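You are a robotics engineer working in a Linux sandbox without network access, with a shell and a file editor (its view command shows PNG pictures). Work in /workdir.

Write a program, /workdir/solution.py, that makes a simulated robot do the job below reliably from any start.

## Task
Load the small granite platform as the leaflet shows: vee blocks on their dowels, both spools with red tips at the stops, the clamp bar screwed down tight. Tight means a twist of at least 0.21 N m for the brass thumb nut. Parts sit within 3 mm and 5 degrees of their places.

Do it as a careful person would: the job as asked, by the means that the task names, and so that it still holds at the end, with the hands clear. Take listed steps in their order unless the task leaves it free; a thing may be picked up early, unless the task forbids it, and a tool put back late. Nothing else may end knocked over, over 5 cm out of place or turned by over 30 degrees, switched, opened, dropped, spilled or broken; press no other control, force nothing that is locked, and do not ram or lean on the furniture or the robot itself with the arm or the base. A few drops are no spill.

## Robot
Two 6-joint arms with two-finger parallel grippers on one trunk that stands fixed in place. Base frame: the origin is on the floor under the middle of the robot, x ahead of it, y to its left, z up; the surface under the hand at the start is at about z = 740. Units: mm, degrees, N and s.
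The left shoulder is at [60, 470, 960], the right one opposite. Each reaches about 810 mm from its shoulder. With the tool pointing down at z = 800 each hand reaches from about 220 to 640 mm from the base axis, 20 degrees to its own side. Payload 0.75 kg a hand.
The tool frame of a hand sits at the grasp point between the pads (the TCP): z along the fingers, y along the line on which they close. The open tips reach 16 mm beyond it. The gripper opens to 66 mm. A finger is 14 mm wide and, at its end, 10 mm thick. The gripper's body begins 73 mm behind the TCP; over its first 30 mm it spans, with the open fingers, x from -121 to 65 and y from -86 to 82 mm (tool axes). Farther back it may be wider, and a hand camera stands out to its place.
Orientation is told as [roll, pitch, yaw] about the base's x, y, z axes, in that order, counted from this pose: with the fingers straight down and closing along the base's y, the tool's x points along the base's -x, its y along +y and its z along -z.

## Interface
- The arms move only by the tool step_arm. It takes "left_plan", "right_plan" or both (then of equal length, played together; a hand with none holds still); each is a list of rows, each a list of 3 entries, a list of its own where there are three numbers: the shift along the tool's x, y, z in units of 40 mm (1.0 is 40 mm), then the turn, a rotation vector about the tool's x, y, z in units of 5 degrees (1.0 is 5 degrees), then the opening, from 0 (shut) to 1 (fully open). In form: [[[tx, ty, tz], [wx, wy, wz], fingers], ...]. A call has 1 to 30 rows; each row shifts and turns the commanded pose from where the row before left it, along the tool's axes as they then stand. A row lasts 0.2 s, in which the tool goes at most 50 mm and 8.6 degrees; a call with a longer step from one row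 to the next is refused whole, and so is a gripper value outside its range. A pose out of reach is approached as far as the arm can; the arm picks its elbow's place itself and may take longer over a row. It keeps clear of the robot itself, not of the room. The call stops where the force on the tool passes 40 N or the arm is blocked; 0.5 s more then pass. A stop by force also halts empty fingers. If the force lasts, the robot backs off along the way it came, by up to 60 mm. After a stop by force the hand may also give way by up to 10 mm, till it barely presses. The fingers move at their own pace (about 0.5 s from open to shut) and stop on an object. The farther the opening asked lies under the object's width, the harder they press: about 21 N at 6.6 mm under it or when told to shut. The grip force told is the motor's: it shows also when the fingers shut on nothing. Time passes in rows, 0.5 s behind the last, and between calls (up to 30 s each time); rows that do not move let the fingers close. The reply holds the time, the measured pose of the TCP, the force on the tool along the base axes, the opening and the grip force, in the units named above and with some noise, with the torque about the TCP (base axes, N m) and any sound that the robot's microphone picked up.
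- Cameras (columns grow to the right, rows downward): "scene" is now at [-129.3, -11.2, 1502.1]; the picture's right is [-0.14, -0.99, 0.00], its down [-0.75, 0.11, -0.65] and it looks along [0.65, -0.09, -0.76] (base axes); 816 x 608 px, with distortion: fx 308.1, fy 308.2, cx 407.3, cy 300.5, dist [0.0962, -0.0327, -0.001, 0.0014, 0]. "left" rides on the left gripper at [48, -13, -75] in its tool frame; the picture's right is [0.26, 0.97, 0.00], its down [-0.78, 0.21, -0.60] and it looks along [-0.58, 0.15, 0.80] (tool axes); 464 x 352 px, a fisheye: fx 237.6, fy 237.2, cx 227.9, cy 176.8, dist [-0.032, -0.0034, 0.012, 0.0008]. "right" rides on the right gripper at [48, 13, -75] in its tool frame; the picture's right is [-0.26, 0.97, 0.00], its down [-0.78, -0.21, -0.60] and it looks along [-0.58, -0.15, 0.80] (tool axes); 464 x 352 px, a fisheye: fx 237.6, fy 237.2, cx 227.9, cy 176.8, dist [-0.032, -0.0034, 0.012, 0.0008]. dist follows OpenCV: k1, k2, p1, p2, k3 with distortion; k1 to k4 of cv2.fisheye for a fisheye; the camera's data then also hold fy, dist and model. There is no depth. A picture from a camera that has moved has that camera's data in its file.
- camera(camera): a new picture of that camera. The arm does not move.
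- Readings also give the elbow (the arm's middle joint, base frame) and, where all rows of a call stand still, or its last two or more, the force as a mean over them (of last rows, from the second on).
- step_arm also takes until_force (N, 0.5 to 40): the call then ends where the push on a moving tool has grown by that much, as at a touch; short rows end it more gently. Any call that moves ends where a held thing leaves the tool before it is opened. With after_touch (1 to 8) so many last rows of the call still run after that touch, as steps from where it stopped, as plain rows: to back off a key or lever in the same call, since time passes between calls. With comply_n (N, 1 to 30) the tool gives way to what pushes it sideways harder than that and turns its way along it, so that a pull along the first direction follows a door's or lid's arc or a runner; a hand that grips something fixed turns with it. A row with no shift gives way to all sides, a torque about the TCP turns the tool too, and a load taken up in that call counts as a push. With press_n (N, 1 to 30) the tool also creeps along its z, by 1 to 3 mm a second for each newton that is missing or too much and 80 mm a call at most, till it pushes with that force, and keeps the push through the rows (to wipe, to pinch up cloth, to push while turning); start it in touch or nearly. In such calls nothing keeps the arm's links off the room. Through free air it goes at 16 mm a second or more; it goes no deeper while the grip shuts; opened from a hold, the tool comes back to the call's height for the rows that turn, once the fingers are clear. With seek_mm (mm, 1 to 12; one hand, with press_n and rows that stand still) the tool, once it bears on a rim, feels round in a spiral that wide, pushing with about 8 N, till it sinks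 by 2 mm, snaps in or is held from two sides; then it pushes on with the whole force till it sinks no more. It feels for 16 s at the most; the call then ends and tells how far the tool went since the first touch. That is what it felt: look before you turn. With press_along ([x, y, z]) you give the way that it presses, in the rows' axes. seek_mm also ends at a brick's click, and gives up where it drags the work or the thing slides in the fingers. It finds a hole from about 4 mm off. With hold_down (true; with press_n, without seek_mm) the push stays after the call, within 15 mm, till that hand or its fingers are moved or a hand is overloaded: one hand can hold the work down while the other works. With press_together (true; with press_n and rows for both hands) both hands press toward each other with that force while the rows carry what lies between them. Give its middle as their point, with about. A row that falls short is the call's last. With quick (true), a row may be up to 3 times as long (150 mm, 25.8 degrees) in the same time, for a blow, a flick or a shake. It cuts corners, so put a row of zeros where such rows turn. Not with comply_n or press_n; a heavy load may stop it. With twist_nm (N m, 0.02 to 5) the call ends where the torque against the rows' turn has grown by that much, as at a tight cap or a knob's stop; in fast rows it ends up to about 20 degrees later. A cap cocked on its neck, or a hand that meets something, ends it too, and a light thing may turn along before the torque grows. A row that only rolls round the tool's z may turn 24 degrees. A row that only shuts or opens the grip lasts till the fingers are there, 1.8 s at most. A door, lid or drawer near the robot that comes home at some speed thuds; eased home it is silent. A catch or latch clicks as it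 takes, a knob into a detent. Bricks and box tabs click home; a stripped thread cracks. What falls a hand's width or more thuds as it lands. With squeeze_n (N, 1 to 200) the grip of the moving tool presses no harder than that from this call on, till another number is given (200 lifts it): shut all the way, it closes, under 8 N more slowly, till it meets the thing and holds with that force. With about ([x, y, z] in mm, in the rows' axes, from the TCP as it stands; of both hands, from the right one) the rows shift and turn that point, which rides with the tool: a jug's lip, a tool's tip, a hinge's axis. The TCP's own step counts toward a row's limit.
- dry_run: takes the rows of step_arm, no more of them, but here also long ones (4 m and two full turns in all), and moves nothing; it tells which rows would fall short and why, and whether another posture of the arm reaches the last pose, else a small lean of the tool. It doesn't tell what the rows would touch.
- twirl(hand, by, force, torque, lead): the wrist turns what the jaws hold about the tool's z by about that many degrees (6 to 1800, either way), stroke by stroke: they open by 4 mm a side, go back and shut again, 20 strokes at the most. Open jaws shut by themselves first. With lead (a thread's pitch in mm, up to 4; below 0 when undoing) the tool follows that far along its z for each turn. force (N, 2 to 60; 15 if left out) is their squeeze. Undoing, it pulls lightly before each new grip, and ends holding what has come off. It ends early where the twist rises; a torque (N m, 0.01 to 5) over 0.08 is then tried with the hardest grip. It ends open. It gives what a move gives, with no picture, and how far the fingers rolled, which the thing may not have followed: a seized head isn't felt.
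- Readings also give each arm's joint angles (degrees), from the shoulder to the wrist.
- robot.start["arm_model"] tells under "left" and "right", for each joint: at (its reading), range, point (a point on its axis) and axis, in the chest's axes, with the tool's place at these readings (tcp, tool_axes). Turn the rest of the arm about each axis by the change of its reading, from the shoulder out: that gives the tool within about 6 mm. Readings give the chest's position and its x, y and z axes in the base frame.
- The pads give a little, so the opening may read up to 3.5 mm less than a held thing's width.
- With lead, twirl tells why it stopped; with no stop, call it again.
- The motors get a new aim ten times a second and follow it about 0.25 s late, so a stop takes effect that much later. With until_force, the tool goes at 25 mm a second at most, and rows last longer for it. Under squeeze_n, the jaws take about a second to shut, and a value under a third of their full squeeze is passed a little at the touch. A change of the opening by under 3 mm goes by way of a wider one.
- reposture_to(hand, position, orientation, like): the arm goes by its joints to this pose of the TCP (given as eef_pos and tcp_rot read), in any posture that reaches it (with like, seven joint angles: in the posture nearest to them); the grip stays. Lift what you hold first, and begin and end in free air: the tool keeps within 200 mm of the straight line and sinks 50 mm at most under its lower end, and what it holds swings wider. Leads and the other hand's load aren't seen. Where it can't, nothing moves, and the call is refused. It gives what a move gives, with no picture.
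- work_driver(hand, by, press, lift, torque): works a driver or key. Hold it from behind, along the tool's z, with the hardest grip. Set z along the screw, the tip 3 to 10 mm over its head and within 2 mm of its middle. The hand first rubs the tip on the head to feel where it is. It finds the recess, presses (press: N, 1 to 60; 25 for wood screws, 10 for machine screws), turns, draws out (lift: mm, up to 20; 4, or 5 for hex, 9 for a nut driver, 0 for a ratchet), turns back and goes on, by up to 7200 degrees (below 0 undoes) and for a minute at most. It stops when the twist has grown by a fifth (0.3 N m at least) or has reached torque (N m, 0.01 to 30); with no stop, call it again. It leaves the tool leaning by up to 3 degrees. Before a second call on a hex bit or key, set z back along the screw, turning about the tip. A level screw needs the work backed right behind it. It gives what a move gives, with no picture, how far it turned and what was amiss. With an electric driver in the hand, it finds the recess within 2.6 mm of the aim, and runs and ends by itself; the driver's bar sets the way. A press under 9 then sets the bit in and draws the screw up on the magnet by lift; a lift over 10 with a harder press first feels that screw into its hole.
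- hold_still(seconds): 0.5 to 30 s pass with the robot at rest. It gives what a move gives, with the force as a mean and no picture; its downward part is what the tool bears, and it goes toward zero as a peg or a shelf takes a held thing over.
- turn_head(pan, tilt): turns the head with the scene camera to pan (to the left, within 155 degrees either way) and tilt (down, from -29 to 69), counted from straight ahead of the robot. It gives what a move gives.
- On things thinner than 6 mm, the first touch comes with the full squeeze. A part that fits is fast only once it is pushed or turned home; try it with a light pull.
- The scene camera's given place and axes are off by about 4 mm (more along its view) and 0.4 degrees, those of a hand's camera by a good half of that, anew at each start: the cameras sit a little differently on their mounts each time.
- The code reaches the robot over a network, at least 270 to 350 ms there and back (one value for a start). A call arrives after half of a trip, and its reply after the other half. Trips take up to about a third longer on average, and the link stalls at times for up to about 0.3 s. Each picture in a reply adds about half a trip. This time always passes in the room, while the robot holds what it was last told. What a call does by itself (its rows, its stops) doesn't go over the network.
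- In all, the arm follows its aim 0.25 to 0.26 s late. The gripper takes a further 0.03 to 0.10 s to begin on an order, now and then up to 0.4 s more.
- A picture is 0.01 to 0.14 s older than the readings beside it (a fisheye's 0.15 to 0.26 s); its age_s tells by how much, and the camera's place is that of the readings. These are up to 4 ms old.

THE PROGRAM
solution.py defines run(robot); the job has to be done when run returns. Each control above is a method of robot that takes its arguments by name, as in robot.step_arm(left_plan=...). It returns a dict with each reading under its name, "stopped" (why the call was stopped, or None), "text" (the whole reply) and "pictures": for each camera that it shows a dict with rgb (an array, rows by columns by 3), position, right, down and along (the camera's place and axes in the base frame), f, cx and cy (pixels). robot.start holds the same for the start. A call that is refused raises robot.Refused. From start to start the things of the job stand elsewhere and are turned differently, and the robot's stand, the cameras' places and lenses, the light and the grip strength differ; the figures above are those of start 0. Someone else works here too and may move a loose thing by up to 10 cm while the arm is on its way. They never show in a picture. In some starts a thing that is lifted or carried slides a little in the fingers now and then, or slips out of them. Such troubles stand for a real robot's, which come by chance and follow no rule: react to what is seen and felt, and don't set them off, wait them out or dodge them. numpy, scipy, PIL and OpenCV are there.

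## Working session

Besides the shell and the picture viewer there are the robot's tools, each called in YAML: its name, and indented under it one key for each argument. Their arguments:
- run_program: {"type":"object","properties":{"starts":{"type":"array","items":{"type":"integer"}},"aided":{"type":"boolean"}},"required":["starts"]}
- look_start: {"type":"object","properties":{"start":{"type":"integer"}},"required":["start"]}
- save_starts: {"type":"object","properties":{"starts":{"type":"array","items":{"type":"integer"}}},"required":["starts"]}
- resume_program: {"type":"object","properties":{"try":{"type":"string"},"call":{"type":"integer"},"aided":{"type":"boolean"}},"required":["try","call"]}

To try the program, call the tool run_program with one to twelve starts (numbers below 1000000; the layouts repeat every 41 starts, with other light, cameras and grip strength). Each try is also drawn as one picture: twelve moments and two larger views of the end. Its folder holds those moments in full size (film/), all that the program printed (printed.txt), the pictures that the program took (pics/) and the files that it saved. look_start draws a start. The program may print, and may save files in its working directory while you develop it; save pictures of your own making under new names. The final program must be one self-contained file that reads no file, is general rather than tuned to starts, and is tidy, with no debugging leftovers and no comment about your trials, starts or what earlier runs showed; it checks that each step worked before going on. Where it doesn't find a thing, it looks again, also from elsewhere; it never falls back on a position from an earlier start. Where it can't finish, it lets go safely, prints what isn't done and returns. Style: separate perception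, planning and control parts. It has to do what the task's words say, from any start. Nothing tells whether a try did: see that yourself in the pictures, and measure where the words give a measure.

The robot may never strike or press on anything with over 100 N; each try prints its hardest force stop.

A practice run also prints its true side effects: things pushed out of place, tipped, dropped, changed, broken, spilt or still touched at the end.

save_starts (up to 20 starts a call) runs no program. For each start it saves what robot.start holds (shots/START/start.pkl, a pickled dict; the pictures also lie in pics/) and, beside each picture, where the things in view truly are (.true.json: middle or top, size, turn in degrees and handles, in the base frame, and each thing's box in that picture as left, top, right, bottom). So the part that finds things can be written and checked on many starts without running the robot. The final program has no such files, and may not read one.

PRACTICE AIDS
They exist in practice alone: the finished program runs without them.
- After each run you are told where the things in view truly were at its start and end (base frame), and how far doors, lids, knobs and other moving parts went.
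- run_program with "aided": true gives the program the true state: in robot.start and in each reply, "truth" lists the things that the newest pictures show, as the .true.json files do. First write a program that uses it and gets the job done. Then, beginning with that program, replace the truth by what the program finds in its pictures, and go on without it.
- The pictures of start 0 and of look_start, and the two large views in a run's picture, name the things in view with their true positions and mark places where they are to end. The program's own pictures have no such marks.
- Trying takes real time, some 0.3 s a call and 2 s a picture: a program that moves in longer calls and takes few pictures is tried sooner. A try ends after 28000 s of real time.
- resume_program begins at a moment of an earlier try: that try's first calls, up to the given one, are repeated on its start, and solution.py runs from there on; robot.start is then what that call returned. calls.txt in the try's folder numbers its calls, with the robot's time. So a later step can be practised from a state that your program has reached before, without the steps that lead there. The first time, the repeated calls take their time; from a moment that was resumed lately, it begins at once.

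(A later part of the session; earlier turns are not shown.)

```bash
cd /workdir; cat src/f_job.py
```

```text
# ======================================================================================
# The job
# ======================================================================================

PLACERS = {VEE: seat_on_pins, SPOOL: seat_spool, BAR: seat_on_pins, NUT: start_nut}
LOOKOUTS = [(20, -200), (20, 200), (0, 0), (-130, 0), (130, -170), (130, 170), (-170, -280), (-170, 280), (60, -380), (60, 420)]
SIDE_VIEWS = [(0, 0), (50, 10), (-50, 10), (0, 25)]
MOST_SETBACKS = 24


class Job:
    def __init__(self, robot):
        self.link = Link(robot)
        self.hands = [Hand(self.link, side) for side in SIDES]
        self.room = None
        self.snug, self.tight = set(), set()    # the seats whose nuts are down on the bar, and tight
        self.ready = self.review_due = False
        self.grip, self.shun = [], []           # the grip that is being tried, and those that failed
        self.upset = set()                      # the kinds of which a part may have fallen
        self.setbacks = 0

    # ---- looking

    def set_up(self):
        for hand in self.hands:
            get_ready(hand)
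        for pan, tilt in ((None, None), (0, 48), (15, 42), (-15, 42)):
            if pan is not None:
                self.link.call('turn_head', pan=pan, tilt=tilt)
            picture = self.link.picture('scene')
            platform = find_platform(picture)
            if platform is not None:
                break
        else:
            raise Setback('the platform is not in sight')
        self.room = Room(platform, find_leaflet(picture, platform))
        self.survey(picture)
        for hand in self.hands:
            hand.room = self.room
        for hand in self.hands:
            calibrate(self.use(hand))
        self.ready = True

    def survey(self, picture):
        """List the loose things anew from a picture of the scene camera.

        That camera tells heights badly and does not see behind things: there, what a hand has seen still counts.
        """
        room, camera = self.room, picture.pose
        known, room.loose = [part for part in room.loose if part.seen_closely], []
        others = room.bodies(camera)
        for part in [part for kind in KINDS for part in find_parts(picture, camera, room, kind, others)]:
            same = [old for old in known if old.kind is part.kind and meets(old, camera, unit(part.mark - camera[:3, 3]))]
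            known = [old for old in known if old not in same]
            room.loose.append(same[0] if same and (same[0].on_platform or part.on_platform) else part)
        pallet = find_pallet(picture, room.platform, [part for part in room.loose if part.in_pocket])
        room.pallet = room.pallet if pallet is None else pallet
        for part in known:
            if room.lacks(part.kind) and is_hidden(part, camera, others):
                room.loose.append(part)
        note('survey', [(p.kind.name, p.middle.round().tolist(), round(p.pose[2, 2])) for p in room.loose],
             None if room.pallet is None else room.pallet[:2, 3])

    def parts_in(self, sight, kind, near=None):
        """Find the loose parts of a kind in a hand's picture, measure each closely and keep it on the list."""
        room, found = self.room, []
        others = sight.covers + room.bodies(sight.camera, without_loose=kind)
        for seen in find_parts(sight.picture, sight.camera, room, kind, others, near, kind in self.upset):
            part = next((old for old in room.loose if old not in found and old.could_be(seen)), seen)
            fit = sight.measure_loose(part, [seen.pose] + seen.lookalikes + [part.pose] * (part is not seen))
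            note('  found', kind.name, round(fit.share, 2), fit.count, seen.middle, carry(fit.pose, kind.middle), fit.pose[2])
            if fit.share > 0.33:
                part.pose = shift(0, 0, max(TABLE_Z - carry(fit.pose, kind.shape.corners)[:, 2].min(), 0)) @ fit.pose
                part.seen_closely = True
                room.loose += [part] * (part is seen)
                found.append(part)
        return found

    def inspect(self, hand, part):
        """Measure a loose part from near by; after each setback, from another side."""
        outward = np.arctan2(*(part.middle - hand.model.shoulder)[1::-1])
        swing, tilt = SIDE_VIEWS[self.setbacks % len(SIDE_VIEWS)]
        sight = look_at(self.use(hand), part.middle, 190, outward + rad(swing), rad(30 if part.kind is NUT else tilt))
        if sight is None:
            return
        if part.awkward:
            sight.locate_hand()
            fit = sight.measure(part, [3, 3, 4, 5, 5, 4])
            if part.seen_closely and fit.share > part.kind.least_share + 0.3:
                part.pose = fit.pose
                return
        if part not in self.parts_in(sight, part.kind, part.mark):
            self.room.loose.remove(part)
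            raise Setback(f'the {part.kind.name} is not where it was')

    def search(self, kind):
        """Look round the platform with the hands' cameras for parts that the scene camera does not show."""
        for x, y in LOOKOUTS:
            point = carry(self.room.platform, [x, y, TABLE_Z - PLATE_Z])
            sight = look_at(self.use(self.nearest(point)), point, 260)
            if sight is not None:
                self.parts_in(sight, kind)
            if not self.room.lacks(kind):
                return
        raise Setback(f'a {kind.name} is not to be found')

    def views_of_platform(self):
        middle = self.room.platform[:3, 3] + [0, 0, 20]
        first = self.nearest(middle)
        for hand in [first] + [other for other in self.hands if other is not first]:
            outward = np.arctan2(*(middle - hand.model.shoulder)[1::-1])
            for swing, tilt in ((0, 15), (50 * SIDES[hand.side], 35)):
                sight = look_at(self.use(hand), middle, 190, outward + rad(swing), rad(tilt))
                if sight is not None and sight.locate_hand():
                    yield sight

    def review(self, seats, sights):
        """Make sure that parts are in their seats; those that are not, and what lies on them, count as loose again."""
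        doubts = {seat: [] for seat in seats}
        for sight in sights:
            for seat in list(doubts):
                fit, verdict = sight.check_seat(seat)
                if verdict:
                    del doubts[seat]
                elif verdict is not None:
                    doubts[seat].append(fit)
            if not doubts:
                break
        wrong = [seat for seat, fits in doubts.items() if len(fits) > 1]
        for seat in wrong:
            part, fit = self.room.seated.pop(seat), max(doubts[seat], key=lambda fit: fit.share)
            self.snug.discard(seat)
            self.tight.discard(seat)
            if fit.share > part.kind.least_share:
                part.pose = fit.pose
                self.room.loose.append(part)
        return not wrong

    # ---- handling

    def nearest(self, point):
        return min(self.hands, key=lambda hand: norm(hand.model.shoulder - point))

    def use(self, hand):
        for other in self.hands:
            if other is not hand:
                other.park()
        return hand

    def take(self, leg):
        hand, kind = self.use(leg.hand), leg.part.kind
        note('leg', kind.name, hand.side, leg.grip // 72, leg.grip % 72 * 5, leg.seat and leg.seat.name, round(leg.total, 1))
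        self.grip = [(hand, kind, leg.pose_at(leg.start) @ kind.grips[leg.grip])]
        pick(hand, leg)

    def fetch(self, seat):
        """Pick up a part for a seat, by way of the table if need be; gives the leg that ends at the seat."""
        parts = [part for part in self.room.loose if part.kind is seat.kind]
        parts = [part for part in parts if part.on_platform][:1] or parts
        for reluctance in (0, 3, 6, 12, 12, 12):
            leg = plan_carry(self.room, self.hands, parts, seat, self.shun, reluctance)
            part = leg.part if leg else parts[0]
            self.inspect(leg.hand if leg else self.nearest(part.middle), part)
            leg = plan_carry(self.room, self.hands, [part], seat, self.shun, reluctance)
            if leg is None or self.is_balky(part):
                self.clear_away(part)
            else:
                self.take(leg)
                if leg.seat:
                    return leg
                lay_down(leg.hand, leg.pose_at(leg.end))
            parts = [part]
        raise Setback(f'the {seat.kind.name} does not get to its seat')

    def fill(self, seat):
        leg = self.fetch(seat)
        part = PLACERS[seat.kind](leg.hand, seat, leg.pose_at(leg.end))
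        self.room.loose.remove(part)
        part.pose = shift(0, 0, THREAD_START * (seat.kind is NUT)) @ self.room.platform @ seat.pose
        self.room.seated[seat] = part
        sight = leg.hand.look()
        sight.locate_hand(False)
        if not self.review([seat], itertools.chain([sight], self.views_of_platform())):
            raise Setback(f'the {seat.name} is not in its seat')
        self.grip = []

    def is_balky(self, part):
        """Whether several grips have failed on a part where it lies."""
        return sum(kind is part.kind and norm(tool[:3, 3] - part.middle) < 30 + kind.radius
                   for _, kind, tool in self.shun) > 2 and not part.in_pocket

    def clear_away(self, part):
        """Bring a part to the open table or, where it cannot be gripped, drag it to where it has more room."""
        leg = None if self.is_balky(part) else plan_clearing(self.room, self.hands, part, self.shun)
        self.upset.add(part.kind)
        if leg is None:
            hand, tool, move = plan_drag(self.room, self.hands, part)
            note('drag', part.kind.name, hand.side, part.middle, move, tool[:3, 2])
            self.shun = [failed for failed in self.shun if failed[1] is not part.kind]
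            drag(self.use(hand), part, tool, move)
        else:
            self.take(leg)
            lay_down(leg.hand, leg.pose_at(leg.end))

    def tighten(self, seat):
        """Run a nut down on the bar or, if it is there, make it tight."""
        nut, self.room.seated[seat] = (self.room.seated.pop(seat),) * 2     # after a setback the other nut has its turn
        hand, sweep = plan_strokes(self.room, self.hands, nut)
        screw_down(self.use(hand), nut, sweep, seat in self.snug)
        (self.tight if seat in self.snug else self.snug).add(seat)

    def recover(self):
        """Free the hands and look at everything anew."""
        self.upset |= {kind for _, kind, _ in self.grip}
        self.shun, self.grip = self.shun + self.grip, []
        for hand in self.hands:
            come_free(hand)
        for hand in self.hands:
            hand.park()
        self.survey(self.link.picture('scene'))
        self.review_due = bool(self.room.seated)

    def step(self):
        """Do the next thing that is to be done; tells whether the job is complete."""
        room = self.room
        empty = [seat for seat in SEATS if seat not in room.seated]
        nuts = [seat for seat in room.seated if seat.kind is NUT]
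        slack = [seat for seat in nuts if seat not in self.snug]
        slack += [seat for seat in nuts if seat not in self.tight and not empty]
        lacking = [kind for kind in KINDS if room.lacks(kind)]
        if self.review_due:
            if not self.review(list(room.seated), self.views_of_platform()):
                raise Setback('a part has left its seat')
            self.review_due = False
        elif lacking:
            self.search(lacking[0])
        elif slack:
            self.tighten(slack[0])
            self.review_due = len(self.tight) == 2
        elif not empty:
            return True
        else:
            on_top = [seat for seat in room.seated if empty[0] in seat.rests_on]
            strays = [part for part in room.loose if part.on_platform and part.kind is not empty[0].kind]
            if on_top:
                self.unload(on_top[-1])
            elif strays:
                self.inspect(self.nearest(strays[0].middle), strays[0])
                self.clear_away(strays[0])
            else:
                self.fill(empty[0])
                self.review_due = len(empty) > 1 and empty[1].kind is BAR
        return False

    def unload(self, seat):
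        """Take a part off again, so as to get at a seat under it."""
        part = self.room.seated.pop(seat)
        self.room.loose.append(part)
        self.inspect(self.nearest(part.middle), part)
        self.clear_away(part)

    def work(self):
        shaken = False
        for _ in range(200):
            try:
                if not self.ready:
                    self.set_up()
                elif shaken:
                    self.recover()
                shaken = False
                if self.step():
                    return
            except Setback as setback:
                print(f'setback: {setback}')
                note('SETBACK', setback)
                self.setbacks, shaken = self.setbacks + 1, True
                if self.setbacks > (MOST_SETBACKS if self.ready else 3):
                    return

    def finish(self):
        """Leave the hands empty and clear, and tell what is not done."""
        for hand in self.hands:
            try:
                if hand.room is not None:
                    come_free(hand)
                    hand.park()
            except Setback as setback:
                print(f'setback: {setback}')
        seated = self.room.seated if self.room else {}
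        left = [f'the {seat.name} is not in place' for seat in SEATS if seat not in seated]
        left += [f'the {seat.name} is not tight' for seat in seated if seat.kind is NUT and seat not in self.tight]
        print('not done: ' + '; '.join(left) if left else 'The platform is loaded and both nuts are tight.')


def run(robot):
    job = Job(robot)
    job.work()
    job.finish()
```

```bash
cd /workdir; cat src/e_skills.py
```

```text
def get_ready(hand):
    """Park an empty hand and find how its camera sits on it."""
    first = Picture(hand.link.robot.start['pictures'][hand.side])
    told = inv(first.pose) @ hand.start_pose
    hand.free_move(hand.parking, 34)
    mounts = [find_mount(picture, picture.pose @ told, hand.opening) for picture in (first, hand.link.picture(hand.side))]
    mounts = [mount for mount in mounts if mount is not None] or [told]
    hand.calibration = Calibration(hand.model, told, np.mean(mounts, axis=0))


def look_at(hand, point, distance, heading=None, tilt=0.0):
    """Take a picture of a point; None if there is no place to see it from."""
    tool = plan_view(hand, Obstacles.of(hand.room), point, distance, heading, tilt)
    if tool is None:
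        return None
    hand.fingers = FULL_OPENING
    hand.travel(hand.joints(tool))
    return hand.look()


def calibrate(hand):
    middle = hand.room.platform[:3, 3]
    outward = np.arctan2(*(middle - hand.model.shoulder)[1::-1])
    for distance, swing, tilt in ((270, -35, 30), (260, 40, 40), (230, 0, 10)):
        sight = look_at(hand, middle, distance, outward + rad(swing), rad(tilt))
        found = sight is not None and sight.locate_hand()
        note('calibrate', hand.side, found, deg(hand.calibration.errors[:6]), hand.calibration.errors[6:12])
    if not hand.calibration.views:
        raise Setback(f'the {hand.side} hand does not see the platform')


def width_fits(hand, width):
    return width - 5.5 < hand.opening < width + 3


def pick(hand, leg):
    """Grip a part and lift it."""
    part, kind, width = leg.part, leg.part.kind, leg.part.kind.widths[leg.grip]
    twin = inv(part.pose) @ leg.pose_at(leg.start)
    grip = twin @ kind.grips[leg.grip]
    hand.travel(hand.joints(backed_off(part.pose @ grip, 45)))
    hand.set_fingers(width + 2 * leg.start.gap)
    lean = 6 if part.awkward else 1
    for distance, spread in ((20, [4, 4, 2.5 + lean / 2, lean, lean, 4]), (0, [2, 2, 2, 0.7 * lean, 0.7 * lean, 2])):
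        fit = hand.look().measure(part, spread)
        moved = offset(fit.pose, part.pose)
        note('pick', kind.name, distance, 'share', round(fit.share, 2), fit.count, moved[:3], deg(moved[3:]), fit.doubt[:3])
        if fit.share < kind.least_share or fit.count < 20:
            raise Setback(f'the {kind.name} is not where it was')
        part.pose = fit.pose
        hand.settle(backed_off(part.pose @ grip, distance), 2.0 if distance else 1.3)
    hand.held = inv(hand.tool) @ part.pose @ twin
    hand.held = shift(0, -carry(hand.held @ kind.grips[leg.grip], PAD)[1], 0) @ hand.held
    hand.gripped = hand.held
    hand.close_on(width)
    note('gripped', hand.opening, 'of', width, hand.reading('grasp_force'))
    if not width_fits(hand, width):
        raise Setback(f'the grip on the {kind.name} is not as planned')
    hand.part = part
    hand.room.loose.remove(part)
    hand.free_move(hand.joints(shift(0, 0, leg.start.rise) @ hand.tool), 6)
    check_hold(hand)
    hand.gripped = hand.held


def check_hold(hand):
    """See how the part sits in the fingers; gives the picture."""
    sight = hand.look()
    held, slid = sight.measure_held(hand.part.kind, hand.gripped) if hand.opening > 8 else (None, True)
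    if held is None:
        raise Setback(f'the {hand.part.kind.name} is not in the fingers')
    moved = untwist(shift(-PAD) @ held @ inv(hand.held) @ shift(PAD))
    note('  held', hand.opening, 'SLID' * slid, 'moved', moved[:3], deg(moved[3:]), 'F', hand.reading('ft_force'))
    hand.held, hand.gripped = held, held if slid else hand.gripped
    return sight


def locate_held(hand, lasting):
    """The held part's pose in the room, measured against the platform."""
    sight = check_hold(hand)
    if not sight.locate_hand(lasting):
        note('  platform not seen')
    return sight.tool @ hand.held


def draw_back(hand):
    """Move the fingers back and up, as far as the arm allows."""
    tools = np.array([backed_off(hand.tool, distance) for distance in (2, 5, 10, 18, 30, 45)])
    q, left = hand.calibration.joints(tools)
    if ((left > 3) & (hand.model.leeway(q) > rad(-1))).all():
        hand.play(list(q))
    else:
        hand.follow(raised(hand.calibration, hand.q, hand.tool[2, 3] + 40), 8)


def let_go(hand, gap):
    """Open the fingers, draw back, and put the part on the list of loose ones."""
    part = hand.part
    part.pose, part.seen_closely, hand.part = hand.tool @ hand.held, True, None
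    hand.room.loose.append(part)
    hand.relax()
    hand.set_fingers(hand.opening + 1 + 2 * gap)
    draw_back(hand)
    return part


def lay_down(hand, pose, seen=True):
    """Set the held part down on a level face; with `seen` false it is not known how it sits in the fingers."""
    hand.travel(hand.joints(shift(0, 0, 22) @ pose @ inv(hand.held)))
    if seen:
        sight = check_hold(hand)
        if Part(hand.part.kind, pose).on_platform:
            sight.locate_hand()
        hand.settle(shift(0, 0, 8) @ pose @ inv(hand.held), 2.5)
    tool = pose @ inv(hand.held)
    hand.take_stock()
    for z in np.arange(2 if seen else 17, -14, -3):
        hand.glide([shift(0, 0, z + 1.5) @ tool, shift(0, 0, z) @ tool])
        note('  lower', z, round(hand.tool[2, 3] - tool[2, 3], 1), hand.reading('ft_force'))
        if hand.tool[2, 3] - tool[2, 3] > z + 3.5:
            break
    return let_go(hand, 6.5)


def drag(hand, part, tool, move):
    """Draw a part along with the shut fingertips on its top."""
    grip = inv(part.pose) @ tool
    hand.travel(hand.joints(backed_off(tool, 45)))
    fit = hand.look().measure(part, [4, 4, 3, 3, 3, 4])
    if fit.share > part.kind.least_share:
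        tool = shift(carry(fit.pose @ grip, TIP) - carry(tool, TIP)) @ tool
    hand.set_fingers(0)
    hand.settle(backed_off(tool, 10), 2.0)
    hand.take_stock()
    way = [shift(0, 0, z) @ tool for z in (4, 1, -1, -2, -2)]
    way += between(way[-1], shift(move) @ way[-1], int(norm(move) / 3))
    stopped = hand.glide(way, pushes=[DOWN * min(k, 4) for k in range(len(way))])
    part.pose = shift(move) @ part.pose
    hand.relax()
    draw_back(hand)
    if stopped:
        raise Setback(f'the {hand.side} hand met something: {stopped}')


def come_free(hand):
    """After a setback: draw back from whatever the hand is at, and lay down what it holds."""
    if hand.opening < 8:
        hand.part = None
    if hand.part is None:
        if Obstacles.of(hand.room).clearance(hand.tool, *hand.skin()) < 15:
            hand.relax()
            hand.set_fingers(max(hand.fingers, hand.opening + 8))
            draw_back(hand)
        return
    hand.follow(raised(hand.calibration, hand.q, hand.tool[2, 3] + 30), 6)
    held = hand.look().measure_held(hand.part.kind, hand.gripped)[0]
    if held is not None:
        hand.held = hand.gripped = held
    lay_down(hand, plan_lay_down(hand), held is not None)


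def line_up(hand, aim, tolerance, reach):
    """Bring the held part to a pose in free air, by sight; its points up to `reach` from its middle count."""
    for _ in range(5):
        hand.nudge(aim @ inv(hand.held), hand.held[:3, 3])
        off = offset(locate_held(hand, True), aim)
        note('  line up', off[:3], deg(off[3:]))
        if norm(off[:2]) + 0.5 * reach * abs(off[5]) < tolerance and abs(off[2]) + reach * norm(off[3:5]) < 3.5:
            break


def seen_off(hand, pose):
    """How far the held part is from a pose, by sight, while it may be touching something."""
    local = hand.calibration.local
    off = offset(locate_held(hand, False), pose)
    hand.calibration.local = local
    note('  seen', off[:3], deg(off[3:]), hand.reading('ft_force'))
    return off


DOWN = -UP
NUDGES = [(0, 0)] * 2 + [(1.5, 0), (-1.5, 0), (0, 1.5), (0, -1.5), (0, 0)]


def wiggle(hand, tool, radius, force):
    """Two turns round a pose and back to it, pushing down lightly."""
    shares = np.r_[np.linspace(0.4, 1, 5), np.ones(10), 0.5, 0]
    hand.glide([shift(level(k * np.pi / 4) * radius * share) @ tool for k, share in enumerate(shares)], keenness=25,
               pushes=[DOWN * force * min(1, (k + 1) / 3) for k in range(len(shares))])


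def thread_on(hand, pose, rise, reach):
    """Work the held part's holes, `reach` from its middle, over pins that end `rise` above its seat.

    Gives the tool's pose at the seat. A part that has one hole on its pin is not lifted, for it would wedge.
    """
    force = 2.0 if reach > 50 else 4.0
    for x, y in NUDGES:
        aim = shift(x, y, 0) @ pose
        check_room(hand, pose)
        line_up(hand, shift(0, 0, rise + 6) @ aim, 1.3, reach)
        hand.take_stock()
        tool, height = aim @ inv(hand.held), rise - 1.5
        hand.glide([shift(0, 0, rise + z) @ tool for z in (4, 2, 0.5, -1)])
        high = rise
        for attempt, radius in enumerate((1.3, 2.0, 2.6, 1.6, 2.2, 3.0, 1.6, 3.0)):
            wiggle(hand, shift(0, 0, height) @ tool, 1.0 if high < rise - 2.2 else radius, force)
            off = seen_off(hand, aim)
            low, high = off[2] + np.array([-1, 1]) * abs(reach * np.cross(off[3:], pose[:3, 0])[2])
            if reach == 0 and norm(off[3:5]) > rad(8):
                break
            if high < rise - 3.5 and norm(off[:2]) < 3:
                return tool
            if low > rise - 6 and high > rise - 2.2 and (attempt > 1 or norm(off[:2]) > 3.5):
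                break
            height -= 2 if high < rise - 2.2 else np.clip(low - rise + 2, 0, 2)
            tool = shift(*(-0.5 * off[:2]), 0) @ turned_about(tool, turn(2, -0.5 * off[5] * (reach > 0)), pose[:3, 3])
        else:
            break
        hand.glide([shift(0, 0, z) @ tool for z in np.linspace(min(off[2], rise) + 2, rise + 8, 4)])
    raise Setback(f'the {hand.part.kind.name} does not go on')


def check_room(hand, pose):
    """Make sure that the hand has room when the part, as it now sits in the fingers, is at a pose."""
    if Obstacles.of(hand.room).gaps(pose @ inv(hand.held), hand_skin(hand.side, hand.opening + 4)[0]).min() < 0:
        raise Setback(f'the {hand.part.kind.name} has slid too far in the fingers')


def bring_over(hand, pose, height):
    """Carry the held part to a height above a pose on the platform."""
    hand.travel(hand.joints(shift(0, 0, height) @ pose @ inv(hand.held)))
    locate_held(hand, True)
    check_room(hand, pose)


def seat_on_pins(hand, seat, pose):
    """Set a vee block on its dowels or the bar on its studs."""
    bring_over(hand, pose, seat.rise + 18)
    tool = thread_on(hand, pose, seat.rise, 22 if seat.kind is VEE else STUD_Y)
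    for height in np.arange(seat.rise - 12, 0, -10):
        wiggle(hand, shift(0, 0, height) @ tool, 0.6, 3)
    hand.glide([shift(0, 0, z) @ tool for z in (1, 0, 0)], pushes=[DOWN * force for force in (3, 2, 1)])
    return let_go(hand, 3.5)


def seat_spool(hand, seat, pose):
    """Lay a spool in its vee blocks and slide it up to the stop."""
    ahead, across = hand.room.platform[:3, :2].T
    short = shift(-4 * ahead) @ pose
    bring_over(hand, short, seat.rise + 15)
    line_up(hand, shift(0, 0, 7) @ short, 1.8, 50)
    hand.take_stock()
    tool = pose @ inv(hand.held)
    hand.glide([shift(-4 * ahead) @ shift(0, 0, z) @ tool for z in (5, 3, 1.5, 0.5, 0)])
    tool = shift(-0.7 * (seen_off(hand, pose)[:3] @ across) * across) @ tool
    for force in (2, 4, 7):
        hand.glide([shift(x * ahead) @ tool for x in (-2, -1, 0, 1, 1)],
                   pushes=[(ahead * force + DOWN * 0.5) * share for share in (0, 0.3, 0.6, 1, 1)])
        if seen_off(hand, pose)[:3] @ ahead > -0.7:
            break
    return let_go(hand, 3.5)


def start_nut(hand, seat, pose):
    """Set a nut on its stud and give it a first turn before letting go."""
    bring_over(hand, pose, seat.rise + 18)
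    tool = shift(0, 0, THREAD_START) @ thread_on(hand, pose, seat.rise, 0)
    tools = plan_first_turn(hand, tool, pose[:3, 3])
    hand.glide(tools, pushes=[DOWN * 3] * len(tools))
    off = seen_off(hand, pose)
    if off[2] > THREAD_START + 2.5 or norm(off[:2]) > 2.2:
        raise Setback('the nut has not caught on its stud')
    return let_go(hand, 4.5)


def nut_height(hand, nut, seat):
    """How far a nut on its stud is above the bar, by sight."""
    sight = hand.look()
    sight.locate_hand(False)
    height = nut.pose[2, 3] - seat[2, 3]
    fit = sight.measure(nut, [0.7, 0.7, 2.5, 0.3, 0.3, 0.3], [shift(0, 0, height + dz) @ seat for dz in (0, -3, 3)])
    off = offset(fit.pose, seat)
    note('  nut', round(fit.share, 2), fit.count, off[:3], 'expected', round(height, 1))
    if fit.share < 0.4 or norm(off[:2]) > 3:
        raise Setback('the nut is not on its stud')
    nut.pose = shift(0, 0, off[2]) @ seat
    return off[2]


TIGHT = 0.21    # N m


def stroke(hand, tools, skip, push):
    """Grip the nut, sweep, let go and sweep back; tells whether the nut held the hand up with a twist of `TIGHT`."""
    hand.settle(tools[0], 2.2)
    hand.take_stock()
    goals = [hand.joints(tool) for tool in tools]
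    order = list(range(skip, len(goals) - 1, skip)) + [len(goals) - 1]
    rows = hand.finger_rows(0) + [row for k in order for row in hand.rows_to(goals[k], push=DOWN * push, stride=2.5)]
    rows += hand.finger_rows(NUT_OPENING)
    rows += [row for k in list(range(len(goals) - 4, 0, -3)) + [0] for row in hand.rows_to(goals[k], stride=2.8)]
    if not hand.send(rows, quick=True, twist_nm=TIGHT):
        return False
    gripping = width_fits(hand, 30)
    hand.fingers = 0.0 if gripping else NUT_OPENING
    open_round_nut(hand)
    sweep_to(hand, tools, 0)
    return gripping


def open_round_nut(hand):
    hand.relax()
    hand.set_fingers(NUT_OPENING)


def sweep_to(hand, tools, goal):
    """Go along a sweep, with open fingers, to the pose with the number `goal`."""
    here = int(np.argmax([np.trace(tool[:3, :3].T @ hand.tool[:3, :3]) for tool in tools]))
    hand.glide([tools[k] for k in np.linspace(here, goal, abs(goal - here) + 1).round().astype(int)])


def wring(hand, nut, tools):
    """Tighten a nut that is down on the bar with short hard strokes; gives the greatest twist that was read."""
    obstacles, points = Obstacles.of(hand.room, without=nut), hand_skin(hand.side, NUT_OPENING)
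    span = min(6, len(tools) - 1)
    first = (len(tools) - 1 - span) // 2
    depth = next((d for d in (4, 3, 2, 1) if all(obstacles.clearance(shift(0, 0, -d) @ tool, *points) > 0
                                                 for tool in tools[first:first + span + 1])), 0)
    sweep_to(hand, tools, first)
    twists = []
    for share in (0, 0.5, 1, 0.25, 0.75, 0, 0.5, 0.25):
        start, *ends = [turned_about(shift(0, 0, -depth) @ tools[first], turn(2, -STROKE_STEP * steps), nut.pose[:3, 3])
                        for steps in share * (span - 4) + np.array([0, 2, 4])]
        hand.follow(hand.joints(start), 20)
        hand.settle(start, 2.0)
        hand.take_stock()
        rows = hand.finger_rows(0) + [row for end in ends for row in hand.rows_to(hand.joints(end), stride=3)]
        hand.send(rows, quick=True)
        twists.append(hand.reading('ft_torque')[2])
        note('  wring', depth, share, round(twists[-1], 2), hand.opening)
        open_round_nut(hand)
    sweep_to(hand, tools, 0)
    return max(twists)


def screw_down(hand, nut, sweep, firmly):
    """Turn a nut down its stud, stroke by stroke, until it is on the bar; with `firmly`, until it is tight."""
    seat = shift(nut.pose[0, 3], nut.pose[1, 3], PLATE_Z + BAR_TOP)
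    feed = PITCH * STROKE_STEP / (2 * np.pi) * np.arange(len(sweep))
    hand.travel(hand.joints(backed_off(nut.pose @ sweep[0], 45)))
    hand.set_fingers(NUT_OPENING)
    hand.look().locate_hand()
    hand.settle(backed_off(nut.pose @ sweep[0], 18), 2.5)
    stops = 0
    for count in range(int(18 / feed[-1])):
        if count % 3 == 0:
            nut_height(hand, nut, seat)
        height = max(nut.pose[2, 3] - seat[2, 3], 0)
        tools = [shift(0, 0, max(height - down, 0)) @ seat @ grip for down, grip in zip(feed, sweep)]
        if not stroke(hand, tools, 1 if height < 1.5 else 2, 2.0 * (count < 2 and not firmly)):
            nut.pose = shift(0, 0, max(height - feed[-1], 0)) @ seat
            continue
        note('stroke', count, 'stopped', round(height, 1))
        if nut_height(hand, nut, seat) < 2 and (not firmly or wring(hand, nut, tools) > TIGHT and stroke(hand, tools, 1, 0)):
            draw_back(hand)
            return
        stops += 1
        if stops > 2:
            break
    raise Setback('the nut does not get tight')
```

```bash
cd /workdir; cat src/c_planning.py
```

```text
# ======================================================================================
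# Planning: obstacles, grips, ways of the arm
# ======================================================================================

def skin(corners, spacing):
    """Points all over a convex piece."""
    corners = np.asarray(corners, float)
    points = [corners]
    for a, b, c in corners[ConvexHull(corners).simplices]:
        n = int(2 * max(norm(a - b), norm(b - c), norm(c - a)) / spacing) + 1
        i, j = np.array([(i, j) for i in range(n + 1) for j in range(n + 1 - i)]).T[..., None] / n
        points.append(a + (b - a) * i + (c - a) * j)
    points = np.concatenate(points)
    _, first = np.unique((points / spacing).round(), axis=0, return_index=True)
    return np.r_[corners, points[first]]


FINGER_SKIN = np.concatenate([skin(piece, spacing) for piece, spacing in zip(finger_pieces(), (4.5, 9, 12))])
BODY_SKIN = np.concatenate([skin(box(-22, 22, -86, 86, -103, -73), 11), skin(box(-121, -22, -24, 24, -135, -82), 11),
                            skin(box(-38, 38, -38, 38, -240, -103), 25)])
CAMERA_SKIN = skin([(x, y, z) for x, z in ((41, -80), (55, -70), (65, -84), (51, -95)) for y in (2, 26)], 7)


def hand_skin(side, opening):
    """Points on a hand in its tool frame, and the room to be left round each."""
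    finger = FINGER_SKIN + [0, opening / 2, 0]
    points = np.concatenate([finger, finger * [1, -1, 1], BODY_SKIN, CAMERA_SKIN * [1, -SIDES[side], 1]])
    return points, np.interp(-points[:, 2], [-12, 20, 75, 130], [1.0, 1.8, 3, 7])


@functools.lru_cache(maxsize=None)
def body_corners(side):
    points = np.r_[BODY_SKIN, CAMERA_SKIN * [1, -SIDES[side], 1]]
    return points[ConvexHull(points).vertices]


@functools.lru_cache(maxsize=None)
def part_skin(kind):
    return np.concatenate([skin(box(*bounds[:6]), 7) for bounds in kind.bulk])


class Obstacles:
    """Boxes and cylinders that the hands keep clear of."""

    def __init__(self, placed):
        self.placed = placed
        bounds = np.array([b[:6] for _, b in placed], float).reshape(-1, 3, 2)
        self.frames = np.array([inv(pose @ shift(b.mean(1))) for (pose, _), b in zip(placed, bounds)])
        self.halves = (bounds[..., 1] - bounds[..., 0]) / 2
        self.round = np.array([len(b) > 6 for _, b in placed])

    @classmethod
    def of(cls, room, without=None):
        fixed = [(-2000, 2000, -2000, 2000, -400, -68), (-93, 93, -153, 153, -68, -12), (-68, 68, -115, 115, -12, 0)]
        for s in (-1, 1):
            y = s * STUD_Y
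            fixed += [(-8, 8, y - 8, y + 8, 0, POST_TOP, True), (-4, 4, y - 4, y + 4, 0, STUD_TOP, True),
                      (STOP_X, 64, s * SLOT - 6, s * SLOT + 6, 0, 35)]
            fixed += [(x - 3, x + 3, s * d - 3, s * d + 3, 0, DOWEL_TOP, True) for x in (-SLOT, SLOT) for d in (16, 60)]
        placed = [(room.platform, bounds) for bounds in fixed]
        placed += [(room.leaflet, (-8, 60, -220, 220, -30, 315)), (np.eye(4), STAND)]
        placed += [(room.pallet, (-78, 78, -38, 38, 0, 35))] * (room.pallet is not None)
        for part in room.parts(without):
            placed += [(part.pose, bounds) for bounds in part.kind.bulk]
            placed += [(part.pose, (-18, 18, -18, 18, 20, 58, True))] * part.in_pocket
        return cls(placed)

    def plus(self, pose, bulk):
        return Obstacles(self.placed + [(pose, bounds) for bounds in bulk])

    def distances(self, points, which=slice(None)):
        frames, halves = self.frames[which], self.halves[which]
        local = np.abs(points @ frames[:, :3, :3].transpose(0, 2, 1) + frames[:, None, :3, 3])
        round_ = self.round[which]
        local[round_, :, 0], local[round_, :, 1] = np.hypot(local[round_, :, 0], local[round_, :, 1]), 0
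        out = local - halves[:, None]
        most = np.maximum(np.maximum(out[..., 0], out[..., 1]), out[..., 2])
        np.maximum(out, 0, out=out)
        return np.sqrt(np.einsum('ijk,ijk->ij', out, out)) + np.minimum(most, 0)

    def gaps(self, pose, points):
        """The room, up to 25 mm, round each of the points that ride on a pose."""
        points = carry(pose, points)
        near = self.distances(points[::25]).min(1) < 60
        return self.distances(points, near).min(0, initial=25.0)

    def clearance(self, pose, points, margins):
        return (self.gaps(pose, points) - margins).min()


def effort(calibration, tools):
    """How awkward tool poses are for an arm; infinite where it cannot take them."""
    q, left = calibration.joints(tools)
    tilt = deg(np.arccos(np.clip(-tools[..., 2, 2], -1, 1)))
    leeway = deg(calibration.model.leeway(q))
    cost = (tilt / 50) ** 2 + np.maximum(0, 2.5 - left / 13) ** 2 + np.maximum(0, 1.1 - leeway / 16) ** 2
    cost += 0.5 * np.maximum(0, 4 - leeway) ** 2
    return np.where((left > 4) & (leeway > 0.3) & (tilt < 72), cost, np.inf)


def backed_off(tool, distance):
    """The pose from which an empty hand comes in: back along the fingers and up."""
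    return shift(unit(np.array([0, 0, 1.0]) - 1.5 * tool[:3, 2]) * distance) @ tool


class Station:
    """The ways in which one hand can grip a part at one pose, and lift it by `rise`.

    `gap` is the room on either side of the part between the open fingers. Only the grips that are `wanted` are
    looked at, each in the first `count` of the makeshifts.
    """

    def __init__(self, hand, kind, pose, rise, gap, obstacles, wanted, stopover=False, count=1):
        self.hand, self.kind, self.pose, self.rise, self.gap, self.obstacles = hand, kind, pose, rise, gap, obstacles
        self.stopover, twins = stopover, kind.twins
        if kind.round and abs(pose[2, 2]) < 0.97:
            pose = pose @ turn(2, np.arctan2(-pose[2, 0], pose[2, 1]))
            twins = twins[::12] if stopover else twins
        self.tools = np.concatenate([(pose @ twins)[:, None] @ grips for grips in kind.makeshifts[:count]])
        self.costs = np.full(self.tools.shape[:2], np.inf)
        fit = (self.tools[..., 2, 2] < -0.3) & wanted
        fit[fit] = (self.tools[fit][:, 2, :3] @ body_corners(hand.side).T).min(1) + self.tools[fit][:, 2, 3] > TABLE_Z + 3
        tools = self.tools[fit]
        self.costs[fit] = (effort(hand.calibration, tools) + effort(hand.calibration, shift(0, 0, rise) @ tools)) / 2
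        self.costs += np.repeat([cost for _, _, cost in MAKESHIFTS[:count]], len(twins))[:, None]
        self.checked = np.zeros(self.costs.shape, bool)
        self.with_part = None

    @property
    def grip_costs(self):
        return self.costs.min(0)

    def confirm(self, grip):
        """Whether the cheapest way with this grip is known to be clear; if it is not known, it is checked."""
        way = self.costs[:, grip].argmin(), grip
        if self.checked[way]:
            return True
        self.checked[way] = True
        self.with_part = self.with_part or self.obstacles.plus(self.pose, self.kind.bulk)
        points, margins = hand_skin(self.hand.side, min(self.kind.widths[grip] + 2 * self.gap, FULL_OPENING))
        tool, room = self.tools[way], 3.0
        for distance in (0, 12, 26, 45):
            room = min(room, (self.with_part.gaps(backed_off(tool, distance), points) / margins).min())
            if room < 0.6:
                break
        reachable = room >= 0.6 and np.isfinite(effort(self.hand.calibration, backed_off(tool, 45)))
        self.costs[way] += 0.4 * (3 - room) ** 2 + 15 * max(1 - room, 0) if reachable else np.inf
        return False


class Leg:
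    """One carry by one hand, from a station to another one."""

    def __init__(self, part, start, end, seat):
        self.part, self.start, self.end, self.seat, self.hand = part, start, end, seat, start.hand
        self.grip = 0

    def cost(self):
        """The cost of the best grip; stopovers are many, and are not checked for room yet."""
        while True:
            costs = self.start.grip_costs + self.end.grip_costs + self.part.kind.grip_costs
            self.grip = costs.argmin()
            if np.isinf(costs[self.grip]) or all(s.confirm(self.grip) for s in (self.end, self.start) if not s.stopover):
                return costs[self.grip]

    def confirm(self):
        return self.end.confirm(self.grip) and self.start.confirm(self.grip)

    def pose_at(self, station):
        return station.tools[station.costs[:, self.grip].argmin(), self.grip] @ inv(self.part.kind.grips[self.grip])


def free_places(room, kind, obstacles, rests):
    """Poses on the open table at which a part may be laid down to be gripped anew, each with a cost."""
    x0, y0, _ = room.platform[:3, 3]
    spots = grid_of(x0 + np.arange(-205, 40, 24.0), y0 + np.arange(-336, 400, 24.0), TABLE_Z + 25)
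    spots = spots[obstacles.distances(spots, slice(1, None)).min(0) > 40]
    chance, points, places = np.random.default_rng(len(spots)), part_skin(kind)[::3], []
    for k in chance.integers(len(spots), size=600 if len(spots) else 0):
        rest = rests[chance.integers(len(rests))]
        pose = shift(spots[k, 0], spots[k, 1], TABLE_Z) @ turn(2, chance.uniform(-np.pi, np.pi)) @ rest
        placed = carry(pose, points)
        gap = obstacles.distances(placed, slice(1, None)).min()
        edge = min(placed[:, 0].min() - (x0 - 270), placed[:, 1].min() - (y0 - 410))
        if gap > 22 and edge > 25:
            rolls = kind.round and abs(pose[2, 2]) < 0.9
            places.append((pose, 25 / gap + (25 + 60 * rolls) / edge + 1.0 * rolls * abs(pose[1, 2])))
    return places[:260]


def plate_places(room, obstacles):
    """Poses between the dowels at which one hand may leave a vee block for the other, each with a cost."""
    poses = [room.platform @ shift(0, y, 0) @ turn(2, yaw) for y in (-24, 0, 24) for yaw in rad(np.arange(0, 180, 15))]
    gaps = [obstacles.distances(carry(pose, part_skin(VEE)), slice(3, None)).min() for pose in poses]
    return [(pose, 25 / gap + 0.3) for pose, gap in zip(poses, gaps) if gap > 10]


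def rise_of(part):
    """How far a part has to be lifted to be free of what it lies in."""
    if part.on_platform:
        return 32.0
    return 30.0 if part.in_pocket else 15.0


def pick_stations(room, hands, part, shun, cramped=False):
    """Both hands' ways to grip a loose part; `shun` lists grips that failed, which are then thought less of."""
    kind, obstacles = part.kind, Obstacles.of(room, without=part)
    gap = 4.0 if part.on_platform or cramped else 6.5
    count = 1 if not cramped else len(MAKESHIFTS) if part.on_platform and not kind.round else 2
    stations = [Station(hand, kind, part.pose, rise_of(part), gap, obstacles, kind.usual | cramped, count=count)
                for hand in hands]
    for station in stations:
        for hand, failed, tool in shun:
            if hand is station.hand and failed is kind:
                alike = np.einsum('...ij,ij', station.tools[..., :3, :3], tool[:3, :3]) > 2.9
                station.costs += 1.5 * (alike & (norm(station.tools[..., :3, 3] - tool[:3, 3], axis=-1) < 40))
    return stations


def stopovers(hands, kind, obstacles, places, wanted):
    """For each free place, its cost and both hands' ways to grip a part there."""
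    return [(cost, [Station(hand, kind, pose, rise_of(Part(kind, pose)), 6.5, obstacles, wanted, stopover=True)
                    for hand in hands]) for pose, cost in places]


def plan_carry(room, hands, parts, seat, shun=(), reluctance=0.0):
    """The first leg of the easiest way to bring one of the parts to a seat, directly or by a stopover; or None."""
    kind, target = seat.kind, room.platform @ seat.pose
    routes = [(part, pick_stations(room, hands, part, shun),
               [Station(hand, kind, target, seat.rise + 4, 3.5, Obstacles.of(room, without=part), kind.usual)
                for hand in hands]) for part in parts]
    options = [(0.0, [Leg(part, start, end, seat)]) for part, starts, ends in routes for start, end in zip(starts, ends)]
    direct = cheapest(options)
    if direct is not None and direct.total < 2.5 + reluctance:
        return direct
    obstacles = Obstacles.of(room, without=parts[0] if len(parts) == 1 else None)
    places = free_places(room, kind, obstacles, kind.rests[:1]) + (plate_places(room, obstacles) if kind is VEE else [])
    for cost, stops in stopovers(hands, kind, obstacles, places, kind.usual):
        options += [(0.7 + reluctance + cost, [Leg(part, start, stops[i], None), Leg(part, stops[j], end, seat)])
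                    for part, starts, ends in routes for i, start in enumerate(starts) for j, end in enumerate(ends)]
    return cheapest(options)


def plan_clearing(room, hands, part, shun=()):
    """A leg that brings a part to the open table, where it lies rightly or can be set right from; or None."""
    kind, obstacles = part.kind, Obstacles.of(room, without=part)
    picks = [(1.0 * cramped, pick_stations(room, hands, part, shun, cramped)) for cramped in (False, True)]
    places = [(pose, cost + 0.4 * k) for k, rest in enumerate(kind.rests[:1] + kind.toppling)
              for pose, cost in free_places(room, kind, obstacles, [rest])]
    stops = stopovers(hands, kind, obstacles, places, True)
    if stops and kind is not SPOOL:
        righting = [np.min([cost + both[k].grip_costs for cost, both in stops], axis=0) + kind.grip_costs for k in (0, 1)]
        for cost, both in stopovers(hands, kind, obstacles, free_places(room, kind, obstacles, kind.rests[1:2]), True):
            stops.append((cost + 2 + min(min((stop.grip_costs + on).min() for stop, on in zip(both, righting)), 8), both))
    stops = [(cost + 6 * (norm(both[0].pose[:2, 3] - part.middle[:2]) < 50), both) for cost, both in stops]
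    return cheapest([(extra + cost, [Leg(part, start, stop, None)])
                     for cost, both in stops for extra, starts in picks for start, stop in zip(starts, both)])


def plan_drag(room, hands, part):
    """A hand, its pose with the shut fingertips on top of a part, and a shift that gives the part more room."""
    kind, obstacles = part.kind, Obstacles.of(room, without=part)
    points, walls = carry(part.pose, part_skin(kind)), slice(3 if part.on_platform else 1, None)
    funnel = np.concatenate([cylinder(0, 0, 22 + z / 2, z, z + 10, 12) for z in (0, 20, 40)]) + top_at(part, part.middle)

    def crowding(move):
        return sum(np.exp(-obstacles.distances(some + move, walls).min(0) / 12).mean() for some in (points, funnel))

    def keeps_clear(move):
        gaps = [obstacles.distances(points + move * share, walls).min() for share in np.linspace(0, 1, 7)]
        return min(gaps) > min(gaps[0] - 1.5, 2) and room.is_safe(part.middle + move, part.on_platform)

    moves = [level(angle) * length for angle in rad(np.arange(0, 360, 15)) for length in (15, 25, 40, 60)]
    moves.sort(key=lambda move: crowding(move) + norm(move) / 2000 + 10 * (not keeps_clear(move)))
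    spots = carry(part.pose, [kind.middle + [x, 0, 0] for x in ((0, -40, 40) if kind is BAR else (0,))])
    spots = [top_at(part, spot) for spot in spots]
    wishes = [(tilt, heading, roll) for tilt in rad(np.arange(0, 46, 9)) for heading in rad(np.arange(0, 360, 20))
              for roll in rad(np.arange(0, 360, 30))]
    tools = np.array([tool_pose(spot, *wish) @ shift(-TIP) for spot in spots for wish in wishes])
    for move in moves[:16:3]:
        costs = np.array([effort(hand.calibration, tools) + effort(hand.calibration, shift(move) @ tools)
                          + effort(hand.calibration, shift(0, 0, 40) @ tools) for hand in hands])
        costs += np.repeat([norm(spot[:2] - part.middle[:2]) / 30 for spot in spots], len(wishes))
        for k, i in zip(*np.unravel_index(np.argsort(costs, axis=None)[:600], costs.shape)):
            way = [tools[i], shift(move) @ tools[i], shift(move / 2) @ tools[i], backed_off(tools[i], 20), backed_off(tools[i], 45)]
            if np.isfinite(costs[k, i]) and all(obstacles.clearance(tool, *hand_skin(hands[k].side, 0)) > 1.5 for tool in way):
                return hands[k], tools[i], move
    raise Setback(f'no hand can get at the {kind.name}')


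def top_at(part, point):
    """The point of a part's upper side that is above another one."""
    above = np.array([point[0], point[1], part.middle[2] + 200])
    depth = cast([(part.kind.shape, shift(-above) @ part.pose)], unit(grid_of([-2, 0, 2], [-2, 0, 2], -200.0)))[0].min()
    return above - UP * min(depth, 200)


def plan_lay_down(hand):
    """A pose on the open table for the held part, however it sits in the fingers."""
    kind, obstacles = hand.part.kind, Obstacles.of(hand.room)
    points, margins = hand_skin(hand.side, hand.opening + 12)
    hanging = tool_pose([0, 0, 0]) @ hand.held
    hanging[2, 3] -= min(carry(hanging, kind.shape.corners)[:, 2].min(), -TIP[2] - 4)
    for rest in kind.rests[:1 if kind is SPOOL else 2] + [hanging]:
        places = free_places(hand.room, kind, obstacles, [rest])
        poses = [(pose @ twin, cost) for pose, cost in places for twin in (kind.twins[:1] if rest is hanging else kind.twins)]
        tools = np.array([pose for pose, _ in poses]).reshape(-1, 4, 4) @ inv(hand.held)
        costs = (effort(hand.calibration, tools) + [cost for _, cost in poses]
                 + norm(tools[:, :3, 3] - hand.tool[:3, 3], axis=1) / 300)
        for k in np.argsort(costs)[:150]:
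            if costs[k] < 8 and min(obstacles.clearance(backed_off(tools[k], d), points, margins) for d in (0, 20, 45)) > 0:
                return poses[k][0]
    raise Setback(f'there is no place to lay the {kind.name} down')


def plan_first_turn(hand, tool, stud):
    """Poses that turn a held nut clockwise about its stud, as far as the arm has room for."""
    obstacles, tools = Obstacles.of(hand.room), [tool]
    for angle in rad(np.arange(6, 91, 6)):
        turned = turned_about(tool, turn(2, -angle), stud)
        q, left = hand.calibration.joints(turned)
        if left < 16 or hand.model.leeway(q) < rad(3) or obstacles.clearance(turned, *hand_skin(hand.side, NUT_OPENING)) < 1:
            break
        tools.append(turned)
    return tools


STROKE_STEP = rad(6)
NUT_OPENING = 40.0


def plan_strokes(room, hands, nut):
    """The hand that can sweep widest round a nut on its stud, and its poses, clockwise, in the nut's frame."""
    obstacles, seat = Obstacles.of(room, without=nut), shift(nut.pose[0, 3], nut.pose[1, 3], PLATE_Z + BAR_TOP)
    headings = np.array([turn(2, -angle) for angle in np.arange(0, 2 * np.pi - 1e-6, STROKE_STEP)])
    best = (0.0, None, None)
    for hand in hands:
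        points, margins = hand_skin(hand.side, NUT_OPENING)
        for tilt in range(-55, 56, 5):
            sweep = headings @ NUT.grips[tilt // 5]
            q, left = hand.calibration.joints(seat @ sweep)
            free = (left > 20) & (hand.model.leeway(q) > rad(4))
            free[free] = [obstacles.clearance(tool, points, margins) > 0.5 for tool in seat @ sweep[free]]
            smooth = free & np.roll(free, -1) & (np.abs(np.roll(q, -1, 0) - q).max(1) < 3.5 * STROKE_STEP)
            for first in np.nonzero(smooth)[0]:
                count = np.r_[np.roll(smooth, -first)[:30], False].argmin()
                merit = count * (1 - (tilt / 75) ** 2) + 0.01 * np.roll(left, -first)[:count + 1].min()
                if count >= 4 and merit > best[0]:
                    best = merit, hand, np.roll(sweep, -first, 0)[:count + 1]
    if best[1] is None:
        raise Setback('no hand has room to turn the nut')
    return best[1:]


def cheapest(options):
    """The first leg of the cheapest option; an option's grips are checked for room only when it is in the lead."""
    queue = [(0.0, k) for k in range(len(options))]
    for _ in range(60000):
        if not queue:
            break
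        bound, k = heapq.heappop(queue)
        extra, legs = options[k]
        cost = extra + sum(leg.cost() for leg in legs)
        if cost <= bound + 1e-9 and all(leg.confirm() for leg in legs[::-1]):
            legs[0].total = cost
            return legs[0]
        if np.isfinite(cost):
            heapq.heappush(queue, (cost, k))
    return None


def tool_pose(position, tilt=0.0, heading=0.0, roll=0.0):
    """The fingers point down, leaning by `tilt` toward `heading`."""
    return shift(position) @ turn(2, heading) @ turn(1, -tilt) @ turn(2, roll) @ turn(1, np.pi)


def plan_view(hand, obstacles, point, distance, heading=None, tilt=0.0):
    """A pose from which the hand's camera sees a point clear of the open fingers, as near as can be to a wish."""
    model = hand.calibration.model
    outward = np.arctan2(*(point - model.shoulder)[1::-1])
    heading = outward if heading is None else heading
    spot = inv(hand.calibration.mount)[:3, 3] + distance * unit(np.array([-0.3, 0.15 * SIDES[hand.side], 1]))
    wishes = np.array([(t, outward + h, r) for t in rad(np.arange(0, 56, 8)) for h in rad(np.arange(-90, 91, 15))
                       for r in rad([-40, 0, 40])])
    tools = np.array([tool_pose(point, *wish) @ shift(-spot) for wish in wishes])
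    costs = effort(hand.calibration, tools) + (wishes[:, 1] - heading) ** 2 + 4 * (wishes[:, 0] - tilt) ** 2
    costs += 0.3 * np.abs(wishes[:, 2])
    for k in np.argsort(costs)[:80]:
        if np.isfinite(costs[k]) and obstacles.clearance(tools[k], *hand_skin(hand.side, FULL_OPENING)) > 14:
            return tools[k]
    return None


def raised(calibration, q, height):
    """The joints with the tool lifted to a height, and drawn in as far as the arm's length calls for."""
    model, tool = calibration.model, calibration.tool(q)
    tool = shift(0, 0, max(height - tool[2, 3], 0)) @ tool
    wrist = carry(tool, [0, 0, -model.HAND]) - model.shoulder
    out = norm(wrist[:2])
    spare = np.sqrt(max(592 ** 2 - wrist[2] ** 2, 1)) - out
    lifted = calibration.joints(shift(*(wrist[:2] / out * min(spare, 0)), 0) @ tool)[0]
    if abs(lifted[3] - q[3]) > rad(25):     # a nearly straight wrist would whip round
        lifted[3:] = q[3:]
    return np.clip(lifted, model.LOW + rad(3), model.HIGH - rad(3))


def way_room(calibration, obstacles, waypoints, points, margins, wish, least):
    """By how much a way keeps the distance `wish`, unless that is under `least`; next to its ends less is asked."""
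    tools = []
    for a, b in zip(waypoints, waypoints[1:]):
        count = int(np.abs((b - a) * [650, 650, 500, 250, 250, 130]).max() / 14) + 1
        tools += [calibration.tool(a + (b - a) * k / count) for k in range(count)]
    tools.append(calibration.tool(waypoints[-1]))
    first, last = (obstacles.clearance(tools[k], points, margins) for k in (0, -1))
    gone = np.r_[0, np.cumsum(norm(np.diff([tool[:3, 3] for tool in tools], axis=0), axis=1))] * wish / 120
    asked = np.minimum(np.minimum(first + gone, last + gone[-1] - gone) - 3, wish)
    room = np.inf
    for k in np.argsort(np.arange(len(tools)) % 5, kind='stable'):
        room = min(room, obstacles.clearance(tools[k], points, margins) - asked[k])
        if room < least:
            break
    return room


def plan_way(hand, obstacles, start, goal, points, margins):
    """Joint waypoints from one posture to another, as low over the things in between as may be."""
    calibration, ways = hand.calibration, [[goal]]
    for rung, height in itertools.product((400, 60), (800, 850, 890, 915, 940, 975, 1010)):
        down_to_start, last = ([raised(calibration, q, z) for z in np.arange(height, calibration.tool(q)[2, 3] + 8, -rung)]
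                               for q in (start, goal))
        first = down_to_start[::-1]
        ways += [way + [goal] for way in ([last, first, first + last] if first and last else [first + last]) if way]
        ways += [first + [hand.home] + last + [goal]] * (height > 950)
    for wish in (14, 5):
        best = (-4.0, None)
        for way in ways:
            room = way_room(calibration, obstacles, [start] + way, points, margins, wish, best[0])
            if room >= 0:
                return way
            best = max(best, (room, way), key=lambda found: found[0])
        if best[1] is not None:
            return best[1]
    raise Setback(f'no clear way for the {hand.side} hand')
```

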